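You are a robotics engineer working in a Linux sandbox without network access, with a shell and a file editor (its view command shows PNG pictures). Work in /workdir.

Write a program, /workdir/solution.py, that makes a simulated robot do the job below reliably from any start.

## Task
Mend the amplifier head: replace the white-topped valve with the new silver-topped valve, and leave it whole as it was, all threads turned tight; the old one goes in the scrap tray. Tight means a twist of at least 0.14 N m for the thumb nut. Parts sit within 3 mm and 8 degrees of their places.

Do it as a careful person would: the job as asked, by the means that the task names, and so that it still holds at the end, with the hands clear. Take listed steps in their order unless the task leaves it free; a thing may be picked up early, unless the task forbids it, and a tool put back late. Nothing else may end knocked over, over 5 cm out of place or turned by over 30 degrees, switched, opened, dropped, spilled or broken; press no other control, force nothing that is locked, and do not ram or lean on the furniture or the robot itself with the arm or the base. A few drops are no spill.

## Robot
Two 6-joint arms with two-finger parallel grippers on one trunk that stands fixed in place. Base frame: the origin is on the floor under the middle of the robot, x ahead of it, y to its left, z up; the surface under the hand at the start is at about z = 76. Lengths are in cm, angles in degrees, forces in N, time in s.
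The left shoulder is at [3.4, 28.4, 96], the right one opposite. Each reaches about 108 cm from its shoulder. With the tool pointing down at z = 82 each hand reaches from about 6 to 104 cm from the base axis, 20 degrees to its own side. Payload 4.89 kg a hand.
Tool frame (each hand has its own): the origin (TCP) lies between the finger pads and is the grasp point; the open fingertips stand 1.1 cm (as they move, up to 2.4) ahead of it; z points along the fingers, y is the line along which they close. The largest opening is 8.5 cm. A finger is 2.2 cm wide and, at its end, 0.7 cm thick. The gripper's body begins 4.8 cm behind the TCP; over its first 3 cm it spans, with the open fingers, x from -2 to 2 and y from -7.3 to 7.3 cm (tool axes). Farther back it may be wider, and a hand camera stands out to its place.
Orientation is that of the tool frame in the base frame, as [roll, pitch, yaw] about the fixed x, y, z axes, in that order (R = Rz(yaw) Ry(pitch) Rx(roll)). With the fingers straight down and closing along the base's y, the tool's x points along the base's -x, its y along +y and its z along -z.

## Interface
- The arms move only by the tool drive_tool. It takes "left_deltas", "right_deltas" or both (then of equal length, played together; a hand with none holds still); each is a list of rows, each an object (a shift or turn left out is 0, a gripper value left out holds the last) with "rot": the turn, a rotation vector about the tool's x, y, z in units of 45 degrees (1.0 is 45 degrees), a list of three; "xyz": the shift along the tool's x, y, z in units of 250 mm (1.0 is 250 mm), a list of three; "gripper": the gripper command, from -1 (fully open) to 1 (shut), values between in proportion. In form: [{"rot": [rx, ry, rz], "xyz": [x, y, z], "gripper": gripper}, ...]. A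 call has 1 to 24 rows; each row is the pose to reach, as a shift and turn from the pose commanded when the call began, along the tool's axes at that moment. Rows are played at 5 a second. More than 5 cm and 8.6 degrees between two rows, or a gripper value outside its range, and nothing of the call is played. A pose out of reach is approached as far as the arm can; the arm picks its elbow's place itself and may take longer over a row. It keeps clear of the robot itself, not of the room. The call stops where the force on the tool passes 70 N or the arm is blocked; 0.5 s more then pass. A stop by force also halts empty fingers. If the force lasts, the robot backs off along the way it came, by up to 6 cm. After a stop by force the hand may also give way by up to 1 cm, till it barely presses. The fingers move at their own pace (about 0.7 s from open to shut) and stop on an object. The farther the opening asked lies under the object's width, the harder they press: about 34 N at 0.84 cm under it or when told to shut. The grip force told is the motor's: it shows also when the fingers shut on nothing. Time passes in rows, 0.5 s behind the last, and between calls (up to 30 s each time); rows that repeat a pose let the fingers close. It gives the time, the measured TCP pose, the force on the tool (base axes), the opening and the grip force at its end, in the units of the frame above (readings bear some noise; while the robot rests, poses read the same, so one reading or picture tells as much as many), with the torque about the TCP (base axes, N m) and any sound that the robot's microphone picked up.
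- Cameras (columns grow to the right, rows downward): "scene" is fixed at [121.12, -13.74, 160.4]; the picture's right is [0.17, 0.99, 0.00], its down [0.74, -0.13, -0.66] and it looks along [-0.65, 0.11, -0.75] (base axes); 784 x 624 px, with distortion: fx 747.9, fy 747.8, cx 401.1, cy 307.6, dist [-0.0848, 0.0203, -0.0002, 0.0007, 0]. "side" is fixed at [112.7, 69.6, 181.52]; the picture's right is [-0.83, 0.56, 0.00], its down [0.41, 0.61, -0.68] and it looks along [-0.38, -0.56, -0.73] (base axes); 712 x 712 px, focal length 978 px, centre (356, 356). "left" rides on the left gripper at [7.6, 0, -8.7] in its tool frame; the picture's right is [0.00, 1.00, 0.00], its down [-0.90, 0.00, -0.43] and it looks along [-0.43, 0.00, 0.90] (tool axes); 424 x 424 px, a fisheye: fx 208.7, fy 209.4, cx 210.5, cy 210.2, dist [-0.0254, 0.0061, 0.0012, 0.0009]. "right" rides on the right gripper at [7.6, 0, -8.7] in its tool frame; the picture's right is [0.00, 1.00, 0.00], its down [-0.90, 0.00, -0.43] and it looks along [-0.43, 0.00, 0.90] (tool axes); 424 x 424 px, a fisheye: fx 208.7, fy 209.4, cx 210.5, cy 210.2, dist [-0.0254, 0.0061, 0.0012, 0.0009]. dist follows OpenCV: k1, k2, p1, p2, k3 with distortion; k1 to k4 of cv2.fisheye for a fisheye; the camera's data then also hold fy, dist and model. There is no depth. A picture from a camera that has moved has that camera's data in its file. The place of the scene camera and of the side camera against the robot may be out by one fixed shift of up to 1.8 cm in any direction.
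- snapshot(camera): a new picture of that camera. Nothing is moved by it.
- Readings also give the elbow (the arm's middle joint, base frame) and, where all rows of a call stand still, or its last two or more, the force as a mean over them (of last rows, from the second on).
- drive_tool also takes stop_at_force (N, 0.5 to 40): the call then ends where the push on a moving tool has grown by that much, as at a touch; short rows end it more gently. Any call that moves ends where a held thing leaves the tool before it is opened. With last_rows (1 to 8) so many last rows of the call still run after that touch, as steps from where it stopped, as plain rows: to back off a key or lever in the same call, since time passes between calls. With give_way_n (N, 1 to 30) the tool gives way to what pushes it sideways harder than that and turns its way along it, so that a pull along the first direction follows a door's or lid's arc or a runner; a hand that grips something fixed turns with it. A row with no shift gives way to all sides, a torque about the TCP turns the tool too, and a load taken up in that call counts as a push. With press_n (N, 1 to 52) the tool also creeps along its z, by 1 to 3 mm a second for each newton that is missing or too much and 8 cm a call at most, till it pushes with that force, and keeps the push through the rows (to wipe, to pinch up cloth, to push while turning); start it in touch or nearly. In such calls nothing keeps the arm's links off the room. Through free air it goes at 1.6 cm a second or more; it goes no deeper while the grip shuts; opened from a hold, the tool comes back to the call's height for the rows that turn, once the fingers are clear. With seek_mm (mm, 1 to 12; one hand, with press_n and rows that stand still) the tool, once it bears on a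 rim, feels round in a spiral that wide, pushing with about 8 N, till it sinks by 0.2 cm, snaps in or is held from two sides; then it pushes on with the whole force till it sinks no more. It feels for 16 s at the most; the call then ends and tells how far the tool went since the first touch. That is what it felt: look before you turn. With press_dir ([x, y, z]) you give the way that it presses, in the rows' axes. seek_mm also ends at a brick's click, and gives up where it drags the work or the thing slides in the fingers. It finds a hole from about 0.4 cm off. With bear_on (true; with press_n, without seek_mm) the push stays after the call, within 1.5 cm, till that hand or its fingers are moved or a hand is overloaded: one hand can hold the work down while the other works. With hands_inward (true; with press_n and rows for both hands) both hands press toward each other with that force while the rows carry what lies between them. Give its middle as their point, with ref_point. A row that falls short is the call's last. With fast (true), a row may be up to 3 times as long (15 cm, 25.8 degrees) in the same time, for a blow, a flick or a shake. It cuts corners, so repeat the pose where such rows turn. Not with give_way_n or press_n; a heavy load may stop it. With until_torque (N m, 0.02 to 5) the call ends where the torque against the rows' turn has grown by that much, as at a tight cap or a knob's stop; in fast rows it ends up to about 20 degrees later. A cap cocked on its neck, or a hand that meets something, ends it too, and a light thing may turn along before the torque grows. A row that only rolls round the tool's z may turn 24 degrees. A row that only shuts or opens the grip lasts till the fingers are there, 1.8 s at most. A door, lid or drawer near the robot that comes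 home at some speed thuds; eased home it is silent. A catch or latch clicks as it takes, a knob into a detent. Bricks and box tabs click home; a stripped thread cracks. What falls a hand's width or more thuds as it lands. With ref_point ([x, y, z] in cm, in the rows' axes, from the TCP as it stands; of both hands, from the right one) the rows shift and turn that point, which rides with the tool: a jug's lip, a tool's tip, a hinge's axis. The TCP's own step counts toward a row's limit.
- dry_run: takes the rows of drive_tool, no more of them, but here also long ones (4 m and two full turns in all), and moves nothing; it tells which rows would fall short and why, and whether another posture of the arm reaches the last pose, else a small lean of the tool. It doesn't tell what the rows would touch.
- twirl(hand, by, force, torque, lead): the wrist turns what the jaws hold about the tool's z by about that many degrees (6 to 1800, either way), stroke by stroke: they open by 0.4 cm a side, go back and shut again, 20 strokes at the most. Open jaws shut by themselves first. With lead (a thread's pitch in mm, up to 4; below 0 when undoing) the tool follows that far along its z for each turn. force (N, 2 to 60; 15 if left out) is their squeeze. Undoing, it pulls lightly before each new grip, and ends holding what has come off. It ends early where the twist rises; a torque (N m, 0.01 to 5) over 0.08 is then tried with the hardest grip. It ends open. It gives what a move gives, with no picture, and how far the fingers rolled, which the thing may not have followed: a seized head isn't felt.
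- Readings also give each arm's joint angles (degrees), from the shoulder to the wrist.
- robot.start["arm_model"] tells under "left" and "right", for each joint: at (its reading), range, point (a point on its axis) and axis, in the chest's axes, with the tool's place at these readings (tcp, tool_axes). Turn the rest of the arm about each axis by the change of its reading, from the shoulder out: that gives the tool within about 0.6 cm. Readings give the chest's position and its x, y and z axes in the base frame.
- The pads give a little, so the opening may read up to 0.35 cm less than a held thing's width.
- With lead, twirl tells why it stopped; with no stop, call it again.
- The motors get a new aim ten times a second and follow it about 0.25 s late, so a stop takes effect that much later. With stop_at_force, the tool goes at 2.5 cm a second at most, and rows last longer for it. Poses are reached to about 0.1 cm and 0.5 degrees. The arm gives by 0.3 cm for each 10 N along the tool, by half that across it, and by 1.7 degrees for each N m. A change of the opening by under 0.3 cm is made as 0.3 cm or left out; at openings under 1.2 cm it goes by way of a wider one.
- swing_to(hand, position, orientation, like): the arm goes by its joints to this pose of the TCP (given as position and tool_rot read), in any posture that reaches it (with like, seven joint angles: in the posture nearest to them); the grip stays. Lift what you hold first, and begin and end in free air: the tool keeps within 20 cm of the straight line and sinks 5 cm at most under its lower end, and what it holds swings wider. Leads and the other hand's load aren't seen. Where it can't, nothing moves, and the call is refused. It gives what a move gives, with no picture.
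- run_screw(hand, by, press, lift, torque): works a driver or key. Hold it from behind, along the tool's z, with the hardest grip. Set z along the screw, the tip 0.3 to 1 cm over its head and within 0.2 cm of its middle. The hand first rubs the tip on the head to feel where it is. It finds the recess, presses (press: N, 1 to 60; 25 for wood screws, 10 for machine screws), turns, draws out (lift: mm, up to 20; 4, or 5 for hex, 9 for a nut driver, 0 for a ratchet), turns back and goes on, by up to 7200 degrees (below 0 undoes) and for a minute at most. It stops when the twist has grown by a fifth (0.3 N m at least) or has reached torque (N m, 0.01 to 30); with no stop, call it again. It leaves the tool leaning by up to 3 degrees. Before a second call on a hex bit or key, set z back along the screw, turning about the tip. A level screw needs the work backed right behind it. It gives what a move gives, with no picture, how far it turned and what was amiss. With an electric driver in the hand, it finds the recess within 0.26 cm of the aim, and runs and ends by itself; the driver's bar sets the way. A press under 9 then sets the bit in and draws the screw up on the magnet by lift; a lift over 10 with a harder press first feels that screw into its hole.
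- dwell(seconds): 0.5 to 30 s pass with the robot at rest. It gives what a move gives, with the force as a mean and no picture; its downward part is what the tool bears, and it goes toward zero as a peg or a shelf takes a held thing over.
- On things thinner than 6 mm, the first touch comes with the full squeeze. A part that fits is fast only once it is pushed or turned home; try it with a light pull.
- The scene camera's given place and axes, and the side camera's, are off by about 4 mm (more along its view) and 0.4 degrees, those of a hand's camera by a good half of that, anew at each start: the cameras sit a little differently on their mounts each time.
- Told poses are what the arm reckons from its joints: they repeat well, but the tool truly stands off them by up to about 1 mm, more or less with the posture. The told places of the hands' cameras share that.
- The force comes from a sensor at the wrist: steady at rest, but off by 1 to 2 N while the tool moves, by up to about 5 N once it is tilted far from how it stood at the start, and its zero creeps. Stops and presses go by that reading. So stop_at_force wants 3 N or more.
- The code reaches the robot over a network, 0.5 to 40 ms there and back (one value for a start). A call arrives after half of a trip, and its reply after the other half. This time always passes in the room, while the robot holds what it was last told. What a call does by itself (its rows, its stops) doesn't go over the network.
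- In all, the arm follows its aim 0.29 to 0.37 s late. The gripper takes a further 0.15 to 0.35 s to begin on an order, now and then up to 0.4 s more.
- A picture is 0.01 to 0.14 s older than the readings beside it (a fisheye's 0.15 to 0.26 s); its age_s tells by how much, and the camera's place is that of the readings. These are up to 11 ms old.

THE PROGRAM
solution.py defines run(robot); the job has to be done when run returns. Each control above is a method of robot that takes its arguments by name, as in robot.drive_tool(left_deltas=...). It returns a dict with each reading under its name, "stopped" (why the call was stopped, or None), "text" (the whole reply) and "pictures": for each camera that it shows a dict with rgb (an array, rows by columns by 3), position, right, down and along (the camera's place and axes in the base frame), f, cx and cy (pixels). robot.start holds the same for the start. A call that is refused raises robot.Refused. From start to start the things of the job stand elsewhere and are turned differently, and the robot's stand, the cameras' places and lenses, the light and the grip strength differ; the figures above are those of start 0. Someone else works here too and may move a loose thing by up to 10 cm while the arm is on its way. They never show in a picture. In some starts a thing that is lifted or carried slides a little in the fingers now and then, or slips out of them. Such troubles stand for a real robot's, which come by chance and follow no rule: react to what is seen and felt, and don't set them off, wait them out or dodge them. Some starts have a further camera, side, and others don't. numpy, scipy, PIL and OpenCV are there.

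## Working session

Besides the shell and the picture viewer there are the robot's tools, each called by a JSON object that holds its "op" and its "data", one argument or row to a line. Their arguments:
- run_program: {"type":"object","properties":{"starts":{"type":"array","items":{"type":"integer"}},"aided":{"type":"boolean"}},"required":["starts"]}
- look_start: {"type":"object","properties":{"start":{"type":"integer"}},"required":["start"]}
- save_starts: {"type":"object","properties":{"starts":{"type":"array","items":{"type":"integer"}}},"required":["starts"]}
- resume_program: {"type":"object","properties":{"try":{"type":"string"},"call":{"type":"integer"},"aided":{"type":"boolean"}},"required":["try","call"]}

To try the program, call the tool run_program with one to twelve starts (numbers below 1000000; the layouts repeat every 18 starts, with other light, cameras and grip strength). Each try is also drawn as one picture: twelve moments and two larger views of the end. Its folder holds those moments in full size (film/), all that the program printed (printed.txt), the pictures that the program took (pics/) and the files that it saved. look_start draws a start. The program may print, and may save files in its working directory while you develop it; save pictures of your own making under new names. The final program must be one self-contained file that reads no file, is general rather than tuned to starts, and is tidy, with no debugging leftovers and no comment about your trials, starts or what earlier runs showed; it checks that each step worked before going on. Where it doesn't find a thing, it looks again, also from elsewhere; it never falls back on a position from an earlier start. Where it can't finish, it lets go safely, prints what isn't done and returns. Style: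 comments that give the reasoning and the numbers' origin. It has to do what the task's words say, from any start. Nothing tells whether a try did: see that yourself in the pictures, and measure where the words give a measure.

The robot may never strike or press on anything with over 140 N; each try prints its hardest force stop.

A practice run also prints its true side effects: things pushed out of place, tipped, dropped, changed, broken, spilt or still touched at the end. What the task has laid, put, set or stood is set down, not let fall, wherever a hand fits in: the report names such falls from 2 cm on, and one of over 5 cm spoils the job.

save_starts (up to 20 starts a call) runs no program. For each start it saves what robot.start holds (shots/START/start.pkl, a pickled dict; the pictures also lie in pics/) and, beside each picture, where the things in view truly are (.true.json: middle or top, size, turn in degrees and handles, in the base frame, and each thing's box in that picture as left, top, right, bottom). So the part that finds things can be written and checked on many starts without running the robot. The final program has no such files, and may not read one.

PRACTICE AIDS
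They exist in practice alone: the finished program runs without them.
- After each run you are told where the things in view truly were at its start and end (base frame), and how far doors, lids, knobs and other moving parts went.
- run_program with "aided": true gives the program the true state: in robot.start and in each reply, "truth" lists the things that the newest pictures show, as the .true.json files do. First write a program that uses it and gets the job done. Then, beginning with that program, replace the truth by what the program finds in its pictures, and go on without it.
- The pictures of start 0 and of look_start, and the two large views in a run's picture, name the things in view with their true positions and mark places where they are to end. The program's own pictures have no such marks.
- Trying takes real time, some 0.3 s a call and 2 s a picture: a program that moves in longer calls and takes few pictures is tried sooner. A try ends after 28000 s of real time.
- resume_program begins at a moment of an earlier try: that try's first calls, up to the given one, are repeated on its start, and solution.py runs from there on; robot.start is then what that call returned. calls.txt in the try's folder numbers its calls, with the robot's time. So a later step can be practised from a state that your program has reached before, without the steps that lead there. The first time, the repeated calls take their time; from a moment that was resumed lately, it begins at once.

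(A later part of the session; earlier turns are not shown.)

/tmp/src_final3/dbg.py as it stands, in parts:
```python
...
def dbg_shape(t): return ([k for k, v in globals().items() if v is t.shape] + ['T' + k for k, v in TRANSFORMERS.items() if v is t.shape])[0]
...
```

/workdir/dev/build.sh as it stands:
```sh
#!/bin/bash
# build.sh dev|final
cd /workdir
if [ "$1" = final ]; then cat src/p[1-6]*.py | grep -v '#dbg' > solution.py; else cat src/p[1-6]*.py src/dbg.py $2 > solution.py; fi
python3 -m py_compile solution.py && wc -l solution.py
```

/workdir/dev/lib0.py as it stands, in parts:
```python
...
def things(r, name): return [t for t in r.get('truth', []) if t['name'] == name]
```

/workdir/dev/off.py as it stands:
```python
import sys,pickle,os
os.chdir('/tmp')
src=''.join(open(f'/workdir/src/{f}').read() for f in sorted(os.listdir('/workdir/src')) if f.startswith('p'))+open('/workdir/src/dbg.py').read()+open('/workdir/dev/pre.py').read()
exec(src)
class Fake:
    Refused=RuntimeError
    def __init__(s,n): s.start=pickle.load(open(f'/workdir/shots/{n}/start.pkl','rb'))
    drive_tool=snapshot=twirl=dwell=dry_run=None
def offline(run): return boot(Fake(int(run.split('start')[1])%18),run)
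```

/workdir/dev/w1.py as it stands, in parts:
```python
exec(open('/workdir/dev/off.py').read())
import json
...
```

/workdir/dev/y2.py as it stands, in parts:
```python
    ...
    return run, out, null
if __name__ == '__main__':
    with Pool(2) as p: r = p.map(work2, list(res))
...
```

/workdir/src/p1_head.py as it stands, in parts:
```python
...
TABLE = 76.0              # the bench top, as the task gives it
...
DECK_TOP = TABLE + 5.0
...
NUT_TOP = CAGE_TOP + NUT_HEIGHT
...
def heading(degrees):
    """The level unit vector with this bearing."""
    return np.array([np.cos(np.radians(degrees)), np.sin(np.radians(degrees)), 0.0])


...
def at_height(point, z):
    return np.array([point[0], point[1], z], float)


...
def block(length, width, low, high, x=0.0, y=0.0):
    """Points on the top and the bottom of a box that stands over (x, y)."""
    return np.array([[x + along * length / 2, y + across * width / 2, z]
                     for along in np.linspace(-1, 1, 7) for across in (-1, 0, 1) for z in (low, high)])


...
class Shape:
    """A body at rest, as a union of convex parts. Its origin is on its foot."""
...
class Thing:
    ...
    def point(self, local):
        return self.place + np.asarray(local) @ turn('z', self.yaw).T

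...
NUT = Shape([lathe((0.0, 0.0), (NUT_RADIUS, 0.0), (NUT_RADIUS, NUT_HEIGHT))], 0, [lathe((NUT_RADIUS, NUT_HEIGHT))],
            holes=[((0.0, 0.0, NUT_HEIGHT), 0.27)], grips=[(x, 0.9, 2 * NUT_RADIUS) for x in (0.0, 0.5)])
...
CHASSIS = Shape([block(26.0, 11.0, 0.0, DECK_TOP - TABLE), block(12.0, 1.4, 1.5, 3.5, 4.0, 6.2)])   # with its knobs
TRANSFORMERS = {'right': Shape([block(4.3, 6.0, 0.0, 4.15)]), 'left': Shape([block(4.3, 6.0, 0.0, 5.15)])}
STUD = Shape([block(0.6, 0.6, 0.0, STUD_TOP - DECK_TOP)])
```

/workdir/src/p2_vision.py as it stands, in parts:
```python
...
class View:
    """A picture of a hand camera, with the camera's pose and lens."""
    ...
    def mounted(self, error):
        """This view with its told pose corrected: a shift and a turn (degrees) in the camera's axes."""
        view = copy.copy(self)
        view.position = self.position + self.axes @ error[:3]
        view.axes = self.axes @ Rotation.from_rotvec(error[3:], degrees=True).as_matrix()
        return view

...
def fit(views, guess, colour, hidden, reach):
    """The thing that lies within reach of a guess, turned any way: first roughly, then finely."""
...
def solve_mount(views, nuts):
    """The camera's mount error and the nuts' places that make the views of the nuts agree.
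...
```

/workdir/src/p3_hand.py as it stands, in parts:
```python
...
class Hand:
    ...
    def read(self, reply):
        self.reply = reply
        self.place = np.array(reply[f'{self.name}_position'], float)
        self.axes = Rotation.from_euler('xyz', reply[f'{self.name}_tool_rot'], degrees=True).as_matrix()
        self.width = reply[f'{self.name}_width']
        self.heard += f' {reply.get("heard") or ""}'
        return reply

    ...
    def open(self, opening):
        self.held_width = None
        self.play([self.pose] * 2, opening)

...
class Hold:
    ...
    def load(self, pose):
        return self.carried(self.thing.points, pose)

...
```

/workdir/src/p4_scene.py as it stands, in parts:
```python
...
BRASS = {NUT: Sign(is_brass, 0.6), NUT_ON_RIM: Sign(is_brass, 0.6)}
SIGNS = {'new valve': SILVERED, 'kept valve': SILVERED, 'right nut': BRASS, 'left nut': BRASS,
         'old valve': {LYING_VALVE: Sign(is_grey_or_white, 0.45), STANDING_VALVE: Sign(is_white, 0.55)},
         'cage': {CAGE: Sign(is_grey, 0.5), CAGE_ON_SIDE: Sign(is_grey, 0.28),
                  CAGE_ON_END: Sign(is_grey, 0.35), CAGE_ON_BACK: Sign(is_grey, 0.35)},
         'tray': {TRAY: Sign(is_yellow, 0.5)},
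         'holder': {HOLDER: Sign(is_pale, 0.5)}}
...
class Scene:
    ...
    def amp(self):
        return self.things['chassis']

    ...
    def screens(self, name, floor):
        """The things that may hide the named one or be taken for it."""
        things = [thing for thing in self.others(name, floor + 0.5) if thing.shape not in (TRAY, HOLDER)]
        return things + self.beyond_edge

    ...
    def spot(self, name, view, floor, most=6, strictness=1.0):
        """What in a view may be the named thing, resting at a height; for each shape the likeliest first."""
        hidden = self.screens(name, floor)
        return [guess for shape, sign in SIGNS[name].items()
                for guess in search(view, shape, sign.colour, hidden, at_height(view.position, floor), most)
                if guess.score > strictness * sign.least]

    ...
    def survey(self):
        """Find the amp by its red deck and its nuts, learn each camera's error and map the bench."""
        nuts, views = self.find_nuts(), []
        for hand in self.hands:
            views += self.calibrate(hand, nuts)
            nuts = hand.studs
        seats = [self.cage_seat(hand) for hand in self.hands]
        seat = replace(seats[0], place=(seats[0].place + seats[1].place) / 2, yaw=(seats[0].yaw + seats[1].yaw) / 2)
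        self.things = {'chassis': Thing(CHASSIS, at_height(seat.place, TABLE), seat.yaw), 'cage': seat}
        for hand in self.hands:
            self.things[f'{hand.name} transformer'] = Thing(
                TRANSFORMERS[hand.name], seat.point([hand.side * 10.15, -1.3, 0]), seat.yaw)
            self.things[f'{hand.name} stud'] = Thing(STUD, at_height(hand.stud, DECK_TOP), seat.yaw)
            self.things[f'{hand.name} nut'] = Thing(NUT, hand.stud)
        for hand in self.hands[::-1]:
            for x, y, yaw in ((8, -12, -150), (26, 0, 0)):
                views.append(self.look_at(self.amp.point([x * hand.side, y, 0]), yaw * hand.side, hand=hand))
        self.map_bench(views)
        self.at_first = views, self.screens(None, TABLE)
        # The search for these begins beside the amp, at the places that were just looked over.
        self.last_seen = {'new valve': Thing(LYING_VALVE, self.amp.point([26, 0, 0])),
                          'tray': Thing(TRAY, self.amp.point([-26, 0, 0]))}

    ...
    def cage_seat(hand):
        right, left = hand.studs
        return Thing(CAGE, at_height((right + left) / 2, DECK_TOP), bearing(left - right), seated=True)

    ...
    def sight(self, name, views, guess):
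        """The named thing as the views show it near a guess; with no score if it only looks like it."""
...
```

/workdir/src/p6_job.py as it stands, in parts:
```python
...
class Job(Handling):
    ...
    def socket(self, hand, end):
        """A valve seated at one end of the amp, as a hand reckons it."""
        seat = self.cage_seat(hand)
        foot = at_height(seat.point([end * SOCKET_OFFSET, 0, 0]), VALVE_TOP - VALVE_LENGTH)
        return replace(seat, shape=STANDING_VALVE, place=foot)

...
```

```bash
cd /workdir; for n in 4 22 40 58 76 94 112 130 148 166; do echo "== $n"; sed -n '/STEP stand it/,$p' runs/084_start$n/log.txt | grep -E "carry|again|LOST|dry run|thud|nudge|set down" | cut -c1-200; done; dev/build.sh final; grep -c dbg solution.py; awk 'length>120' solution.py; diff /tmp/final3.py solution.py | grep -v "drawn_in\|in_reach"
```

```text
== 4
*102 [176] carry new valve left [49.39 39.14 78.69] -> [52.4  36.88 82.34] 145.40 -45.00 lowest max 81.81 14
*108 [188] set down [ 0.07  0.06 -0.13]
*131 [226] carry new valve left [51.86 37.61 83.21] -> [58.   33.   83.21] 0.00 0.00 lowest max 81.20 7
*137 [237] set down [ 0.02 -0.02 -0.01]
== 22
*101 [168] carry new valve left [48.22 34.84 78.69] -> [50.53 36.95 82.34] -119.32 -45.00 lowest max 81.78 15
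*107 [180] set down [-0.    0.02  0.21]
*129 [209] carry new valve left [50.1  36.12 83.21] -> [58.   33.   83.21] 0.00 0.00 lowest max 81.20 7
*135 [219] set down [ 0.06 -0.02  0.07]
== 40
*101 [173] carry new valve left [47.73 40.2  79.16] -> [49.21 39.46 79.16] 51.69 0.00 lowest max 81.20 6
*107 [184] set down [0.08 0.05 0.02]
*121 [206] carry new valve left [48.35 38.69 78.69] -> [50.16 41.58 82.34] -98.31 -45.00 lowest max 81.73 15
*127 [219] set down [0.   0.06 0.19]
*149 [251] carry new valve left [50.13 40.72 83.21] -> [58.   33.   83.21] -0.00 0.00 lowest max 81.20 9
*155 [262] set down [ 0.04 -0.05  0.02]
== 58
*101 [167] carry new valve left [45.78 36.07 79.16] -> [50.13 37.21 79.16] -92.35 0.00 lowest max 81.20 10
*107 [178] set down [-0.02  0.01 -0.02]
*121 [200] carry new valve left [50.43 38.16 78.69] -> [49.96 34.91 82.34] 87.65 -45.00 lowest max 81.82 14
*127 [213] set down [ 0.09  0.03 -0.13]
*150 [248] carry new valve left [50.31 35.89 83.21] -> [58.   33.   83.21] 0.00 0.00 lowest max 81.20 7
*156 [259] set down [ 0.05 -0.02  0.03]
== 76
*116 [195] carry new valve left [51.7  38.36 78.69] -> [53.72 36.68 81.44] 131.61 -45.00 lowest max 81.68 15
*122 [208] set down [0.03 0.02 0.1 ]
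*145 [245] carry new valve left [53.16 37.4  83.21] -> [58.   33.   83.21] 0.00 0.00 lowest max 81.20 6
*151 [256] set down [ 0.06  0.   -0.  ]
== 94
*116 [193] carry new valve left [51.59 38.5  78.69] -> [53.76 38.22 81.44] 134.20 -45.00 lowest max 81.68 15
*122 [206] set down [ 0.05 -0.03 -0.24]
*145 [242] carry new valve left [53.27 38.88 83.21] -> [58.   33.   83.21] 0.00 0.00 lowest max 81.20 7
*151 [253] set down [ 0.02  0.05 -0.01]
== 112
*101 [168] carry new valve left [43.72 33.08 78.69] -> [50.54 35.45 82.34] -119.55 -45.00 lowest max 81.76 15
*104 [175] LOST left [50.63 35.47 87.74] 0.00
*106 [177] again new valve it has slipped out of the fingers
*129 [209] carry new valve left [49.59 35.   83.21] -> [58.   33.   83.21] 0.00 0.00 lowest max 81.20 7
*135 [219] set down [ 0.01 -0.06  0.06]
== 130
*102 [176] carry new valve left [51.77 38.69 78.69] -> [53.79 38.24 81.44] 136.04 -45.00 lowest max 81.68 15
*108 [188] set down [ 0.   -0.03  0.12]
*131 [226] carry new valve left [53.08 38.93 83.21] -> [58.   33.   83.21] -0.00 0.00 lowest max 81.20 7
*137 [237] set down [-0.01 -0.04  0.03]
== 148
*102 [177] carry new valve left [53.48 37.19 78.67] -> [53.31 38.53 79.22] -106.75 -45.00 lowest max 81.28 42
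*109 [196] set down [-0.02 -0.01  0.02]
*131 [228] carry new valve left [53.07 37.76 83.21] -> [58.   33.   83.21] 0.00 0.00 lowest max 81.20 6
*137 [238] set down [ 0.01 -0.04 -0.  ]
== 166
*101 [169] carry new valve left [43.04 35.84 79.16] -> [49.65 37.21 79.16] -77.76 0.00 lowest max 81.20 10
*104 [173] LOST left [46.74 36.55 84.34] 0.00
*106 [176] again new valve it has slipped out of the fingers
*129 [208] carry new valve left [40.38 34.61 79.16] -> [48.91 33.79 79.16] 34.41 0.00 lowest max 81.20 10
*135 [220] set down [ 0.03  0.06 -0.01]
*149 [243] carry new valve left [48.27 33.53 78.69] -> [50.47 35.48 82.34] -115.59 -45.00 lowest max 81.70 15
*155 [255] set down [ 0.04 -0.08  0.32]
*177 [286] carry new valve left [49.8  34.09 83.21] -> [58.   33.   83.21] 0.00 0.00 lowest max 81.20 7
*183 [297] set down [ 0.08  0.   -0.01]
1726 solution.py
0
53c53
<     """A thing is not in the fingers, or not where it was seen."""
---
>     """A thing is not in the fingers, not where it was seen, or not to be reached as was planned."""
603a604
>     FOLDED = 20.5         # the wrist meets the arm's own base 20 cm from its axis, as dry_run tells
643a645
>                 and gap(first, self.base) > self.FOLDED + spare
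651,652c653,654
<         """The pose, brought nearer to the shoulder if it is out of reach."""
---
>         """The pose, brought nearer to the shoulder if it is too far off, or farther off if it is too near."""
654a657,658
>         while gap(self.wrist(pose)[1], self.base) < self.FOLDED:
>             pose = pose.shifted(0.5 * heading(bearing(pose.place - self.base)))
706c710
<         rows = self.rows(some(self.way_to(start), 9) + some(way, 15))
---
723c727
<             raise Trouble(f'the {self.name} hand does not reach far enough')
---
>             raise Lost(f'the {self.name} hand does not get there')
749c753
---
754c758
---
799c803
---
925c929
---
996c1000
---
1224c1228
---
1227c1231
---
```

{"op": "run_program", "data": {
  "starts": [227,228,229,230,231,232,233,234,235,236,237,238],
  "aided": false
}}

```text
start 227: the program ran to its end; ended at 787 s after 295 calls; force stops 0; side effects: none; picture: runs/085_start227/film.png
truly, at the start (base frame, cm): valve cage middle [83.5, -5.0, 85.0], turned -90.0 degrees; silver-topped valve middle [83.5, -2.8, 84.2], turned -90.0 degrees; silver-topped valve middle [75.3, 17.6, 77.5], turned -165.0 degrees; thumb nut middle [83.5, 0.4, 89.5], turned -90.0 degrees; thumb nut middle [83.5, -10.4, 89.5], turned -90.0 degrees; white-topped valve middle [83.5, -7.2, 84.2], turned -90.0 degrees; scrap top [88.7, -31.6, 76.4], turned -81.0 degrees
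truly, at the end (base frame, cm): valve cage middle [83.4, -4.9, 86.4], turned -91.0 degrees; silver-topped valve middle [83.5, -2.8, 84.2], turned -90.0 degrees; silver-topped valve middle [75.3, 17.6, 77.5], turned -165.0 degrees; thumb nut middle [84.8, 5.1, 86.7], turned -36.0 degrees; thumb nut middle [84.8, -15.1, 85.7], turned -80.0 degrees; white-topped valve middle [83.5, -7.2, 84.2], turned -90.0 degrees; scrap top [88.7, -31.6, 76.4], turned -81.0 degrees
Stopped because the cage is not to be gripped. Not done: take the cage off; put the old valve in the scrap tray; push the new valve home; put the cage on; tighten the left nut; tighten the right nut.

start 228: the program ran to its end; ended at 1042 s after 419 calls; force stops 0; side effects: none; picture: runs/085_start228/film.png
truly, at the start (base frame, cm): valve cage middle [68.5, 10.0, 85.0], turned -90.0 degrees; silver-topped valve middle [68.5, 12.2, 84.2], turned -90.0 degrees; silver-topped valve middle [70.5, 42.0, 77.6], turned 136.0 degrees; thumb nut middle [68.5, 15.4, 89.5], turned -90.0 degrees; thumb nut middle [68.5, 4.6, 89.5], turned -90.0 degrees; white-topped valve middle [68.5, 7.8, 84.2], turned -90.0 degrees; scrap top [62.7, -17.8, 76.4], turned -62.0 degrees; valve holder middle [69.0, 33.5, 77.0], turned -90.0 degrees; scrap tray middle [62.7, -17.8, 77.4], turned -62.0 degrees; amp head middle [67.8, 10.0, 83.1], turned -90.0 degrees
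truly, at the end (base frame, cm): valve cage middle [68.6, 10.0, 85.0], turned -90.0 degrees; silver-topped valve middle [68.5, 12.2, 84.2], turned -90.0 degrees; silver-topped valve middle [68.5, 7.8, 84.2], turned -167.0 degrees; thumb nut middle [68.5, 15.4, 89.5], turned -48.0 degrees; thumb nut middle [68.5, 4.6, 89.5], turned -116.0 degrees; white-topped valve middle [62.1, -18.5, 77.9], turned -144.0 degrees; scrap top [62.7, -17.8, 76.4], turned -62.0 degrees; valve holder middle [69.0, 33.5, 77.0], turned -90.0 degrees
Done: the new valve is home, the old one is in the tray, and both nuts are tight.

start 229: the program ran to its end; ended at 1126 s after 449 calls; force stops 0; side effects: none; picture: runs/085_start229/film.png
truly, at the start (base frame, cm): valve cage middle [68.5, 5.0, 85.0], turned -90.0 degrees; silver-topped valve middle [68.5, 7.2, 84.2], turned -90.0 degrees; silver-topped valve middle [64.1, 37.6, 77.6], turned 127.0 degrees; thumb nut middle [68.5, 10.4, 89.5], turned -90.0 degrees; thumb nut middle [68.5, -0.4, 89.5], turned -90.0 degrees; white-topped valve middle [68.5, 2.8, 84.2], turned -90.0 degrees; scrap top [64.7, -19.4, 76.4], turned -60.0 degrees; scrap tray middle [64.7, -19.4, 77.4], turned -60.0 degrees; valve holder middle [68.5, 28.4, 77.0], turned -85.0 degrees; amp head middle [67.8, 5.0, 83.1], turned -90.0 degrees
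truly, at the end (base frame, cm): valve cage middle [68.5, 5.0, 85.0], turned -90.0 degrees; silver-topped valve middle [68.5, 7.2, 84.2], turned -90.0 degrees; silver-topped valve middle [68.5, 2.8, 84.2], turned -69.0 degrees; thumb nut middle [68.5, 10.4, 89.5], turned -141.0 degrees; thumb nut middle [68.5, -0.4, 89.5], turned -117.0 degrees; white-topped valve middle [64.7, -20.1, 78.0], turned -142.0 degrees; scrap top [64.7, -19.4, 76.4], turned -60.0 degrees; valve holder middle [68.5, 28.4, 77.0], turned -85.0 degrees
Done: the new valve is home, the old one is in the tray, and both nuts are tight.

start 230: the program ran to its end; ended at 1114 s after 448 calls; force stops 0; side effects: none; picture: runs/085_start230/film.png
truly, at the start (base frame, cm): valve cage middle [83.5, 0.0, 85.0], turned -90.0 degrees; silver-topped valve middle [83.5, 2.2, 84.2], turned -90.0 degrees; silver-topped valve middle [85.0, 30.1, 77.6], turned 66.0 degrees; thumb nut middle [83.5, 5.4, 89.5], turned -90.0 degrees; thumb nut middle [83.5, -5.4, 89.5], turned -90.0 degrees; white-topped valve middle [83.5, -2.2, 84.2], turned -90.0 degrees; scrap top [79.6, -27.9, 76.4], turned -80.0 degrees; valve holder middle [88.6, 23.3, 77.0], turned -84.0 degrees; amp head middle [82.8, 0.0, 83.1], turned -90.0 degrees
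truly, at the end (base frame, cm): valve cage middle [83.5, -0.1, 85.0], turned -90.0 degrees; silver-topped valve middle [83.5, 2.2, 84.2], turned -90.0 degrees; silver-topped valve middle [83.5, -2.2, 84.2], turned -42.0 degrees; thumb nut middle [83.5, 5.4, 89.5], turned -59.0 degrees; thumb nut middle [83.5, -5.4, 89.5], turned 159.0 degrees; white-topped valve middle [80.3, -28.1, 77.9], turned 10.0 degrees; scrap top [79.6, -27.9, 76.4], turned -80.0 degrees
Done: the new valve is home, the old one is in the tray, and both nuts are tight.

start 231: the program ran to its end; ended at 1118 s after 444 calls; force stops 0; side effects: none; picture: runs/085_start231/film.png
truly, at the start (base frame, cm): valve cage middle [73.5, -5.0, 85.0], turned -90.0 degrees; silver-topped valve middle [73.5, -2.8, 84.2], turned -90.0 degrees; silver-topped valve middle [68.9, 18.4, 77.5], turned 158.0 degrees; thumb nut middle [73.5, 0.4, 89.5], turned -90.0 degrees; thumb nut middle [73.5, -10.4, 89.5], turned -90.0 degrees; white-topped valve middle [73.5, -7.2, 84.2], turned -90.0 degrees; scrap top [73.4, -30.2, 76.4], turned -91.0 degrees; valve holder middle [74.7, 21.6, 77.0], turned -83.0 degrees; scrap tray middle [73.4, -30.2, 77.4], turned -91.0 degrees
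truly, at the end (base frame, cm): valve cage middle [73.5, -5.0, 85.0], turned -90.0 degrees; silver-topped valve middle [73.5, -2.8, 84.2], turned -90.0 degrees; silver-topped valve middle [73.5, -7.2, 84.2], turned -85.0 degrees; thumb nut middle [73.5, 0.4, 89.5], turned -69.0 degrees; thumb nut middle [73.5, -10.4, 89.5], turned -66.0 degrees; white-topped valve middle [73.6, -30.3, 78.0], turned -70.0 degrees; scrap top [73.4, -30.2, 76.4], turned -91.0 degrees; scrap tray middle [73.4, -30.2, 77.4], turned -91.0 degrees
Done: the new valve is home, the old one is in the tray, and both nuts are tight.

start 232: the program ran to its end; ended at 1051 s after 431 calls; force stops 0; side effects: none; picture: runs/085_start232/film.png
truly, at the start (base frame, cm): valve cage middle [73.5, -5.0, 85.0], turned -90.0 degrees; silver-topped valve middle [73.5, -2.8, 84.2], turned -90.0 degrees; silver-topped valve middle [63.8, 13.3, 77.5], turned -135.0 degrees; thumb nut middle [73.5, 0.4, 89.5], turned -90.0 degrees; thumb nut middle [73.5, -10.4, 89.5], turned -90.0 degrees; white-topped valve middle [73.5, -7.2, 84.2], turned -90.0 degrees; scrap top [66.1, -31.6, 76.4], turned -120.0 degrees; valve holder middle [74.0, 18.5, 77.0], turned -90.0 degrees; amp head middle [72.8, -5.0, 83.1], turned -90.0 degrees; scrap tray middle [66.1, -31.6, 77.4], turned -120.0 degrees
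truly, at the end (base frame, cm): valve cage middle [73.4, -5.0, 85.0], turned -90.0 degrees; silver-topped valve middle [73.5, -2.8, 84.2], turned -90.0 degrees; silver-topped valve middle [73.5, -7.2, 84.2], turned -75.0 degrees; thumb nut middle [73.5, 0.4, 89.5], turned -50.0 degrees; thumb nut middle [73.5, -10.4, 89.5], turned -67.0 degrees; white-topped valve middle [66.7, -30.8, 77.9], turned 15.0 degrees; scrap top [66.1, -31.6, 76.4], turned -120.0 degrees; scrap tray middle [66.1, -31.6, 77.4], turned -120.0 degrees
Done: the new valve is home, the old one is in the tray, and both nuts are tight.

start 233: the program ran to its end; ended at 1053 s after 427 calls; force stops 0; side effects: none; picture: runs/085_start233/film.png
truly, at the start (base frame, cm): valve cage middle [63.5, -5.0, 85.0], turned -90.0 degrees; silver-topped valve middle [63.5, -2.8, 84.2], turned -90.0 degrees; silver-topped valve middle [63.2, 25.4, 77.6], turned -51.0 degrees; thumb nut middle [63.5, 0.4, 89.5], turned -90.0 degrees; thumb nut middle [63.5, -10.4, 89.5], turned -90.0 degrees; white-topped valve middle [63.5, -7.2, 84.2], turned -90.0 degrees; scrap top [66.3, -33.7, 76.4], turned -77.0 degrees; scrap tray middle [66.3, -33.7, 77.4], turned -77.0 degrees; amp head middle [62.8, -5.0, 83.1], turned -90.0 degrees; valve holder middle [64.0, 18.5, 77.0], turned -90.0 degrees; cross screwdriver middle [80.0, -31.0, 77.5], turned -82.0 degrees
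truly, at the end (base frame, cm): valve cage middle [63.5, -5.0, 85.0], turned -90.0 degrees; silver-topped valve middle [63.5, -2.8, 84.2], turned -90.0 degrees; silver-topped valve middle [63.5, -7.2, 84.2], turned -72.0 degrees; thumb nut middle [63.5, 0.4, 89.5], turned -58.0 degrees; thumb nut middle [63.5, -10.4, 89.5], turned -109.0 degrees; white-topped valve middle [65.6, -34.2, 77.9], turned -159.0 degrees; scrap top [66.3, -33.7, 76.4], turned -77.0 degrees; scrap tray middle [66.3, -33.7, 77.4], turned -77.0 degrees
Done: the new valve is home, the old one is in the tray, and both nuts are tight.

start 234: the program ran to its end; ended at 1088 s after 448 calls; force stops 0; side effects: none; picture: runs/085_start234/film.png
truly, at the start (base frame, cm): valve cage middle [73.5, 0.0, 85.0], turned -90.0 degrees; silver-topped valve middle [73.5, 2.2, 84.2], turned -90.0 degrees; silver-topped valve middle [75.7, 27.7, 77.5], turned -65.0 degrees; thumb nut middle [73.5, 5.4, 89.5], turned -90.0 degrees; thumb nut middle [73.5, -5.4, 89.5], turned -90.0 degrees; white-topped valve middle [73.5, -2.2, 84.2], turned -90.0 degrees; scrap top [73.6, -27.0, 76.4], turned -98.0 degrees; valve holder middle [74.7, 22.4, 77.0], turned -80.0 degrees; amp head middle [72.8, 0.0, 83.1], turned -90.0 degrees; scrap tray middle [73.6, -27.0, 77.4], turned -98.0 degrees
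truly, at the end (base frame, cm): valve cage middle [73.5, -0.1, 85.0], turned -90.0 degrees; silver-topped valve middle [73.5, 2.2, 84.2], turned -90.0 degrees; silver-topped valve middle [73.5, -2.2, 84.2], turned -64.0 degrees; thumb nut middle [73.5, 5.4, 89.5], turned -44.0 degrees; thumb nut middle [73.5, -5.4, 89.5], turned -106.0 degrees; white-topped valve middle [73.5, -27.5, 78.0], turned -110.0 degrees; scrap top [73.6, -27.0, 76.4], turned -98.0 degrees
Done: the new valve is home, the old one is in the tray, and both nuts are tight.

start 235: the program ran to its end; ended at 1120 s after 442 calls; force stops 0; side effects: none; picture: runs/085_start235/film.png
truly, at the start (base frame, cm): valve cage middle [83.5, 5.0, 85.0], turned -90.0 degrees; silver-topped valve middle [83.5, 7.2, 84.2], turned -90.0 degrees; silver-topped valve middle [70.3, 24.6, 77.6], turned -163.0 degrees; thumb nut middle [83.5, 10.4, 89.5], turned -90.0 degrees; thumb nut middle [83.5, -0.4, 89.5], turned -90.0 degrees; white-topped valve middle [83.5, 2.8, 84.2], turned -90.0 degrees; scrap top [83.7, -19.8, 76.4], turned -55.0 degrees
truly, at the end (base frame, cm): valve cage middle [83.5, 4.9, 85.0], turned -90.0 degrees; silver-topped valve middle [83.5, 7.2, 84.2], turned -90.0 degrees; silver-topped valve middle [83.5, 2.8, 84.2], turned -33.0 degrees; thumb nut middle [83.5, 10.4, 89.5], turned -60.0 degrees; thumb nut middle [83.5, -0.4, 89.5], turned -52.0 degrees; white-topped valve middle [83.2, -20.3, 78.0], turned -179.0 degrees; scrap top [83.7, -19.8, 76.4], turned -55.0 degrees
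Done: the new valve is home, the old one is in the tray, and both nuts are tight.

start 236: the program ran to its end; ended at 1057 s after 411 calls; force stops 0; side effects: none; picture: runs/085_start236/film.png
truly, at the start (base frame, cm): valve cage middle [78.5, -5.0, 85.0], turned -90.0 degrees; silver-topped valve middle [78.5, -2.8, 84.2], turned -90.0 degrees; silver-topped valve middle [73.7, 17.5, 77.5], turned -52.0 degrees; thumb nut middle [78.5, 0.4, 89.5], turned -90.0 degrees; thumb nut middle [78.5, -10.4, 89.5], turned -90.0 degrees; white-topped valve middle [78.5, -7.2, 84.2], turned -90.0 degrees; scrap top [79.1, -32.6, 76.4], turned -128.0 degrees; scrap tray middle [79.1, -32.6, 77.4], turned -128.0 degrees; valve holder middle [67.4, 20.8, 77.0], turned -76.0 degrees; amp head middle [77.8, -5.0, 83.1], turned -90.0 degrees
truly, at the end (base frame, cm): valve cage middle [78.5, -5.0, 85.0], turned -90.0 degrees; silver-topped valve middle [78.5, -2.8, 84.2], turned -90.0 degrees; silver-topped valve middle [78.5, -7.2, 84.2], turned -80.0 degrees; thumb nut middle [78.5, 0.4, 89.5], turned -69.0 degrees; thumb nut middle [78.5, -10.4, 89.5], turned -123.0 degrees; white-topped valve middle [79.5, -33.7, 77.9], turned -36.0 degrees; scrap top [79.1, -32.6, 76.4], turned -128.0 degrees
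Done: the new valve is home, the old one is in the tray, and both nuts are tight.

start 237: the program ran to its end; ended at 1042 s after 426 calls; force stops 0; side effects: none; picture: runs/085_start237/film.png
truly, at the start (base frame, cm): valve cage middle [68.5, -5.0, 85.0], turned -90.0 degrees; silver-topped valve middle [68.5, -2.8, 84.2], turned -90.0 degrees; silver-topped valve middle [69.5, 27.1, 77.6], turned 137.0 degrees; thumb nut middle [68.5, 0.4, 89.5], turned -90.0 degrees; thumb nut middle [68.5, -10.4, 89.5], turned -90.0 degrees; white-topped valve middle [68.5, -7.2, 84.2], turned -90.0 degrees; scrap top [71.0, -32.5, 76.4], turned -73.0 degrees; valve holder middle [69.0, 18.5, 77.0], turned -90.0 degrees; amp head middle [67.8, -5.0, 83.1], turned -90.0 degrees; scrap tray middle [71.0, -32.5, 77.4], turned -73.0 degrees
truly, at the end (base frame, cm): valve cage middle [68.5, -5.1, 85.0], turned -90.0 degrees; silver-topped valve middle [68.5, -2.8, 84.2], turned -90.0 degrees; silver-topped valve middle [68.5, -7.2, 84.2], turned -5.0 degrees; thumb nut middle [68.5, 0.4, 89.5], turned -50.0 degrees; thumb nut middle [68.5, -10.4, 89.5], turned 159.0 degrees; white-topped valve middle [70.9, -33.3, 78.0], turned -152.0 degrees; scrap top [71.0, -32.5, 76.4], turned -73.0 degrees; scrap tray middle [71.0, -32.5, 77.4], turned -73.0 degrees
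Done: the new valve is home, the old one is in the tray, and both nuts are tight.

start 238: the program ran to its end; ended at 1047 s after 432 calls; force stops 0; side effects: none; picture: runs/085_start238/film.png
truly, at the start (base frame, cm): valve cage middle [53.5, 0.0, 85.0], turned -90.0 degrees; silver-topped valve middle [53.5, 2.2, 84.2], turned -90.0 degrees; silver-topped valve middle [58.0, 30.4, 77.6], turned -127.0 degrees; thumb nut middle [53.5, 5.4, 89.5], turned -90.0 degrees; thumb nut middle [53.5, -5.4, 89.5], turned -90.0 degrees; white-topped valve middle [53.5, -2.2, 84.2], turned -90.0 degrees; scrap top [48.2, -28.1, 76.4], turned -63.0 degrees; valve holder middle [54.0, 23.5, 77.0], turned -90.0 degrees; amp head middle [52.8, 0.0, 83.1], turned -90.0 degrees; cross screwdriver middle [70.0, -26.0, 77.5], turned -82.0 degrees; scrap tray middle [48.2, -28.1, 77.4], turned -63.0 degrees; flat screwdriver middle [75.5, -26.0, 77.5], turned -86.0 degrees; pliers middle [83.8, -28.0, 76.8], turned 85.0 degrees; sanding block middle [72.0, -3.0, 77.3], turned -20.0 degrees
truly, at the end (base frame, cm): valve cage middle [53.5, -0.1, 85.0], turned -90.0 degrees; silver-topped valve middle [53.5, 2.2, 84.2], turned -90.0 degrees; silver-topped valve middle [53.5, -2.2, 84.2], turned 67.0 degrees; thumb nut middle [53.5, 5.4, 89.5], turned -68.0 degrees; thumb nut middle [53.5, -5.4, 89.5], turned 177.0 degrees; white-topped valve middle [48.5, -28.5, 78.0], turned -32.0 degrees; scrap top [48.2, -28.1, 76.4], turned -63.0 degrees; scrap tray middle [48.2, -28.1, 77.4], turned -63.0 degrees; valve holder middle [54.0, 23.5, 77.0], turned -90.0 degrees; guitar pick middle [68.1, 60.8, 76.1], turned 60.0 degrees; buffing cloth middle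 [75.3, 37.8, 76.3], its own corners [[64.6, 47.4, 76.3], [65.4, 27.8, 76.3], [85.3, 28.5, 76.3], [84.5, 48.2, 76.3]], 100% lying open; cross screwdriver middle [70.0, -26.0, 77.5], turned -82.0 degrees
Done: the new valve is home, the old one is in the tray, and both nuts are tight.
```

View /workdir/runs/085_start227/film.png

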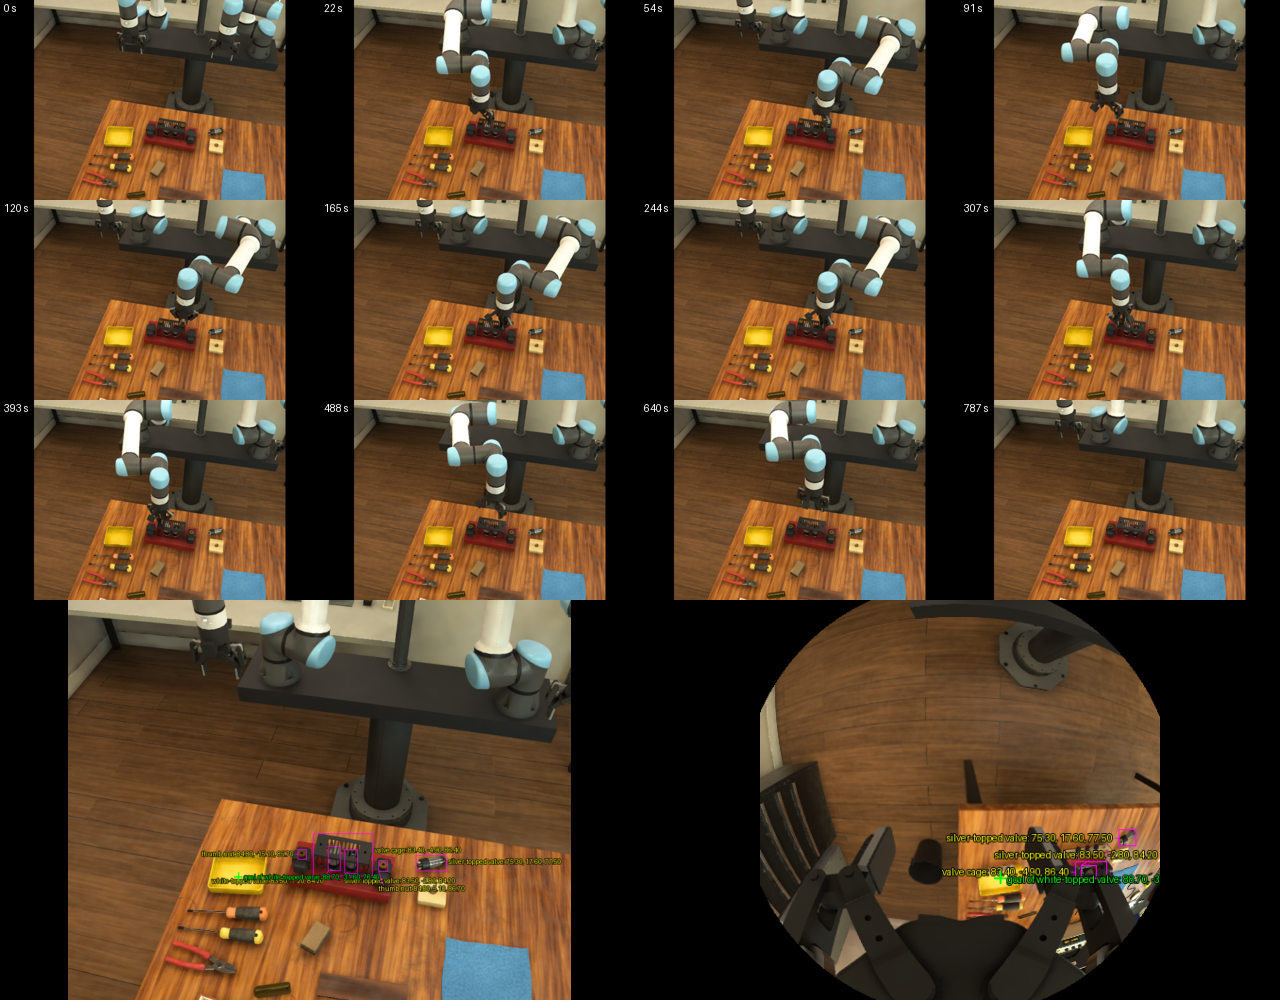

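```bash
cd /workdir; cp solution.py /tmp/final4.py; ls runs/085_start227/pics | grep png | tr '\n' ' '; echo; sed -n '170,300p' runs/085_start227/calls.txt | awk '{printf "%s:%s:%s ", $1,$2,substr($4,1,4)} END{print ""}'
```

```text
000_left.png 000_right.png 000_scene.png 000_side.png 005_right.png 008_right.png 012_right.png 016_right.png 020_right.png 023_right.png 027_right.png 034_left.png 038_left.png 042_left.png 045_left.png 049_left.png 055_left.png 059_left.png 064_right.png 068_right.png 073_left.png 077_left.png 080_left.png 233_right.png 237_right.png 241_right.png 247_left.png 253_right.png 257_right.png 261_right.png 266_left.png 273_right.png 276_right.png 281_right.png 286_left.png 293_right.png 296_right.png 300_right.png 306_left.png 312_right.png 316_right.png 320_right.png 325_left.png 332_right.png 335_right.png 339_right.png 
170:415.2:driv 171:416.8:driv 172:417.7:driv 173:421.6:driv 174:425.9:driv 175:427.0:driv 176:430.6:driv 177:432.1:driv 178:434.6:dry_ 179:437.2:dry_ 180:438.3:driv 181:440.0:driv 182:441.6:driv 183:442.7:driv 184:446.0:driv 185:448.4:driv 186:450.1:driv 187:452.1:driv 188:453.6:driv 189:455.6:driv 190:457.1:driv 191:458.2:driv 192:462.7:driv 193:468.2:driv 194:469.1:driv 195:470.3:driv 196:470.3:snap 197:488.4:driv 198:489.5:driv 199:489.5:snap 200:495.2:driv 201:499.1:driv 202:500.3:driv 203:500.3:snap 204:509.2:driv 205:509.2:dry_ 206:513.8:driv 207:514.9:driv 208:514.9:snap 209:515.9:driv 210:520.5:driv 211:526.1:driv 212:527.0:driv 213:528.1:driv 214:528.1:snap 215:544.4:driv 216:545.5:driv 217:545.5:snap 218:551.2:driv 219:555.1:driv 220:556.2:driv 221:556.2:snap 222:564.9:driv 223:564.9:dry_ 224:569.4:driv 225:570.5:driv 226:570.5:snap 227:571.5:driv 228:576.0:driv 229:581.6:driv 230:582.5:driv 231:583.6:driv 232:583.6:snap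 233:600.3:driv 234:601.5:driv 235:601.5:snap 236:607.1:driv 237:611.1:driv 238:612.2:driv 239:612.2:snap 240:621.1:driv 241:621.1:dry_ 242:625.6:driv 243:626.8:driv 244:626.8:snap 245:627.8:driv 246:632.3:driv 247:637.8:driv 248:638.8:driv 249:639.9:driv 250:639.9:snap 251:655.3:driv 252:656.4:driv 253:656.4:snap 254:662.2:driv 255:666.1:driv 256:667.2:driv 257:667.2:snap 258:676.1:driv 259:676.2:dry_ 260:680.7:driv 261:681.8:driv 262:681.8:snap 263:682.8:driv 264:687.4:driv 265:692.9:driv 266:693.8:driv 267:694.9:driv 268:694.9:snap 269:711.1:driv 270:712.3:driv 271:712.3:snap 272:718.0:driv 273:721.9:driv 274:723.0:driv 275:723.0:snap 276:732.0:driv 277:732.0:dry_ 278:736.5:driv 279:737.6:driv 280:737.6:snap 281:738.6:driv 282:743.2:driv 283:748.7:driv 284:749.6:driv 285:750.7:driv 286:750.7:snap 287:767.2:driv 288:768.3:driv 289:768.3:snap 290:774.0:driv 291:777.9:driv 292:779.1:driv 293:779.1:snap 294:785.6:driv 295:786.7:driv 
```

```bash
cd /workdir; cat > dev/w5.py <<'E'
exec(open('/workdir/dev/off.py').read())
import json, glob
from PIL import Image
R='085_start227'
def raw(n):
    f=glob.glob(f'/workdir/runs/{R}/pics/{n:03d}_*.json')[0][:-5]
    d=json.load(open(f+'.json')); d['rgb']=np.array(Image.open(f+'.png').convert('RGB'))
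    return View(d)
job=Job(Fake(11))
nuts=[np.array([83.5,-10.4,NUT_TOP]),np.array([83.5,0.4,NUT_TOP])]
for h,ns in ((job.right,(12,16,20,23,27)),(job.left,(34,38,42,45,49))):
    h.mount,h.studs=solve_mount([raw(n) for n in ns],nuts); print(h.mount,h.studs)
def view(n):
    f=glob.glob(f'/workdir/runs/{R}/pics/{n:03d}_*.json')[0]
    return raw(n).mounted(job.hands['left' in f.split('/')[-1]].mount)
seat=job.cage_seat(job.right)
job.things={'chassis':Thing(CHASSIS,at_height(seat.place,TABLE),seat.yaw)}
for hand in job.hands:
    t=job.things[f'{hand.name} transformer']=Thing(TRANSFORMERS[hand.name],seat.point([hand.side*10.15,-1.3,0]),seat.yaw)
    job.things[f'{hand.name} stud']=Thing(STUD,at_height(hand.stud,DECK_TOP),seat.yaw)
    job.things[f'{hand.name} nut']=Thing(NUT,at_height(t.place,t.top))
job.things['old valve'],job.things['kept valve']=(job.socket(job.right,e) for e in (-1,1))
job.beyond_edge=[replace(job.amp, shape=Shape([block(140.0, 50.0, 0.0, 0.0, y=19.5 + 25.0)]))]
job.bare=(job.bench.points-job.amp.place)@heading(job.amp.yaw+90)<19
if __name__=='__main__':
  for fl in (TABLE,DECK_TOP,DECK_TOP+1.4):
    print(fl,[(dbg_shape(t),t.place,round(t.yaw),round(t.score,2)) for t in job.spot('cage',view(233),fl)])
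  for z in (TABLE,DECK_TOP,DECK_TOP+1.4,TABLE+9.15,TABLE+10.15):
    for sh in SIGNS['cage']:
        t=job.sight('cage',[view(237),view(241)],Thing(sh,at_height(seat.place,z)))
        s=fit([view(247)],t,is_grey,job.screens('cage',z),1.5)
        print(z,dbg_shape(t),t.place,round(t.yaw,1),round(t.score,2),'| last look',s.place,round(s.yaw,1),round(s.score,2))
  o=Image.new('RGB',(424*4,424))
  for i,n in enumerate((233,237,241,247)): o.paste(Image.fromarray(raw(n).picture['rgb']),(424*i,0)); print(n,raw(n).position)
  o.save('/tmp/s227.png')
E
python3 dev/w5.py
```

```text
[-0.08  0.1   0.09 -0.12 -0.03 -0.25] [[ 83.44 -10.51  90.1 ]
 [ 83.44   0.3   90.09]]
[ 0.1  -0.25  0.46 -0.23  0.08  0.06] [[ 83.58 -10.47  90.15]
 [ 83.56   0.33  90.13]]
76.0 []
81.0 [('CAGE', array([83.62, -5.34, 81.  ]), 91, 0.69), ('CAGE', array([83.61, -5.34, 81.  ]), 91, 0.69), ('CAGE_ON_SIDE', array([81.72, -5.05, 81.  ]), 88, 0.33), ('CAGE_ON_SIDE', array([81.67, -6.06, 81.  ]), 89, 0.31)]
82.4 [('CAGE', array([84.13, -5.1 , 82.4 ]), 89, 0.78), ('CAGE_ON_SIDE', array([82.05, -5.44, 82.4 ]), 89, 0.3), ('CAGE_ON_SIDE', array([82.04, -5.36, 82.4 ]), 90, 0.29)]
76.0 CAGE [ 86.14 -10.92  76.  ] 89.8 0.29 | last look [ 85.45 -11.44  76.  ] 89.7 0.36
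76.0 CAGE_ON_SIDE [81.4  -2.25 76.  ] 270.4 0.13 | last look [82.21 -4.14 76.  ] 538.6 0.1
76.0 CAGE_ON_END [84.43 -2.68 76.  ] 180.4 0.2 | last look [84.37 -3.64 76.  ] 448.9 0.12
76.0 CAGE_ON_BACK [85.93  0.09 76.  ] 90.1 0.15 | last look [85.7   0.29 76.  ] 88.4 0.13
81.0 CAGE [83.85 -5.05 81.  ] 89.5 0.83 | last look [83.96 -3.53 81.  ] 89.4 0.79
81.0 CAGE_ON_SIDE [82.36 -5.48 81.  ] 269.1 0.3 | last look [83.65 -4.5  81.  ] 268.9 0.31
81.0 CAGE_ON_END [83.55 -8.38 81.  ] 269.9 0.26 | last look [83.3  -8.07 81.  ] 269.8 0.21
81.0 CAGE_ON_BACK [83.53 -5.12 81.  ] 89.3 0.44 | last look [84.26 -5.91 81.  ] 89.0 0.36
82.4 CAGE [84.15 -4.99 82.4 ] 89.7 0.81 | last look [84.18 -5.05 82.4 ] 89.0 0.9
82.4 CAGE_ON_SIDE [82.46 -4.88 82.4 ] 89.3 0.32 | last look [83.31 -6.42 82.4 ] 269.0 0.26
82.4 CAGE_ON_END [88.09 -5.74 82.4 ] 90.6 0.24 | last look [88.09 -4.98 82.4 ] 178.2 0.14
82.4 CAGE_ON_BACK [83.83 -5.05 82.4 ] 89.3 0.36 | last look [84.01 -4.82 82.4 ] 89.0 0.43
85.15 CAGE [84.8  -4.88 85.15] 89.4 0.47 | last look [84.29 -6.11 85.15] 89.3 0.4
85.15 CAGE_ON_SIDE [85.3  -4.94 85.15] 269.7 0.25 | last look [85.37 -5.03 85.15] 269.1 0.24
85.15 CAGE_ON_END [89.27 -3.01 85.15] 267.2 0.17 | last look [90.81 -1.86 85.15] 370.8 0.07
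85.15 CAGE_ON_BACK [85.26 -6.79 85.15] 94.7 0.2 | last look [84.78 -5.35 85.15] 269.0 0.22
86.15 CAGE [85.67 -7.6  86.15] 89.9 0.37 | last look [84.32 -6.57 86.15] 89.7 0.33
86.15 CAGE_ON_SIDE [85.65 -5.08 86.15] 269.6 0.18 | last look [85.56 -4.46 86.15] 269.3 0.24
86.15 CAGE_ON_END [82.83 -2.63 86.15] 178.1 0.18 | last look [81.58 -4.09 86.15] 453.9 0.1
86.15 CAGE_ON_BACK [85.85 -9.09 86.15] 97.1 0.19 | last look [84.83 -7.99 86.15] 267.5 0.18
233 [ 89.37  -6.81 110.43]
237 [ 87.96  -9.62 108.41]
241 [ 87.83  -0.89 108.4 ]
247 [ 83.84  -5.47 105.01]
```

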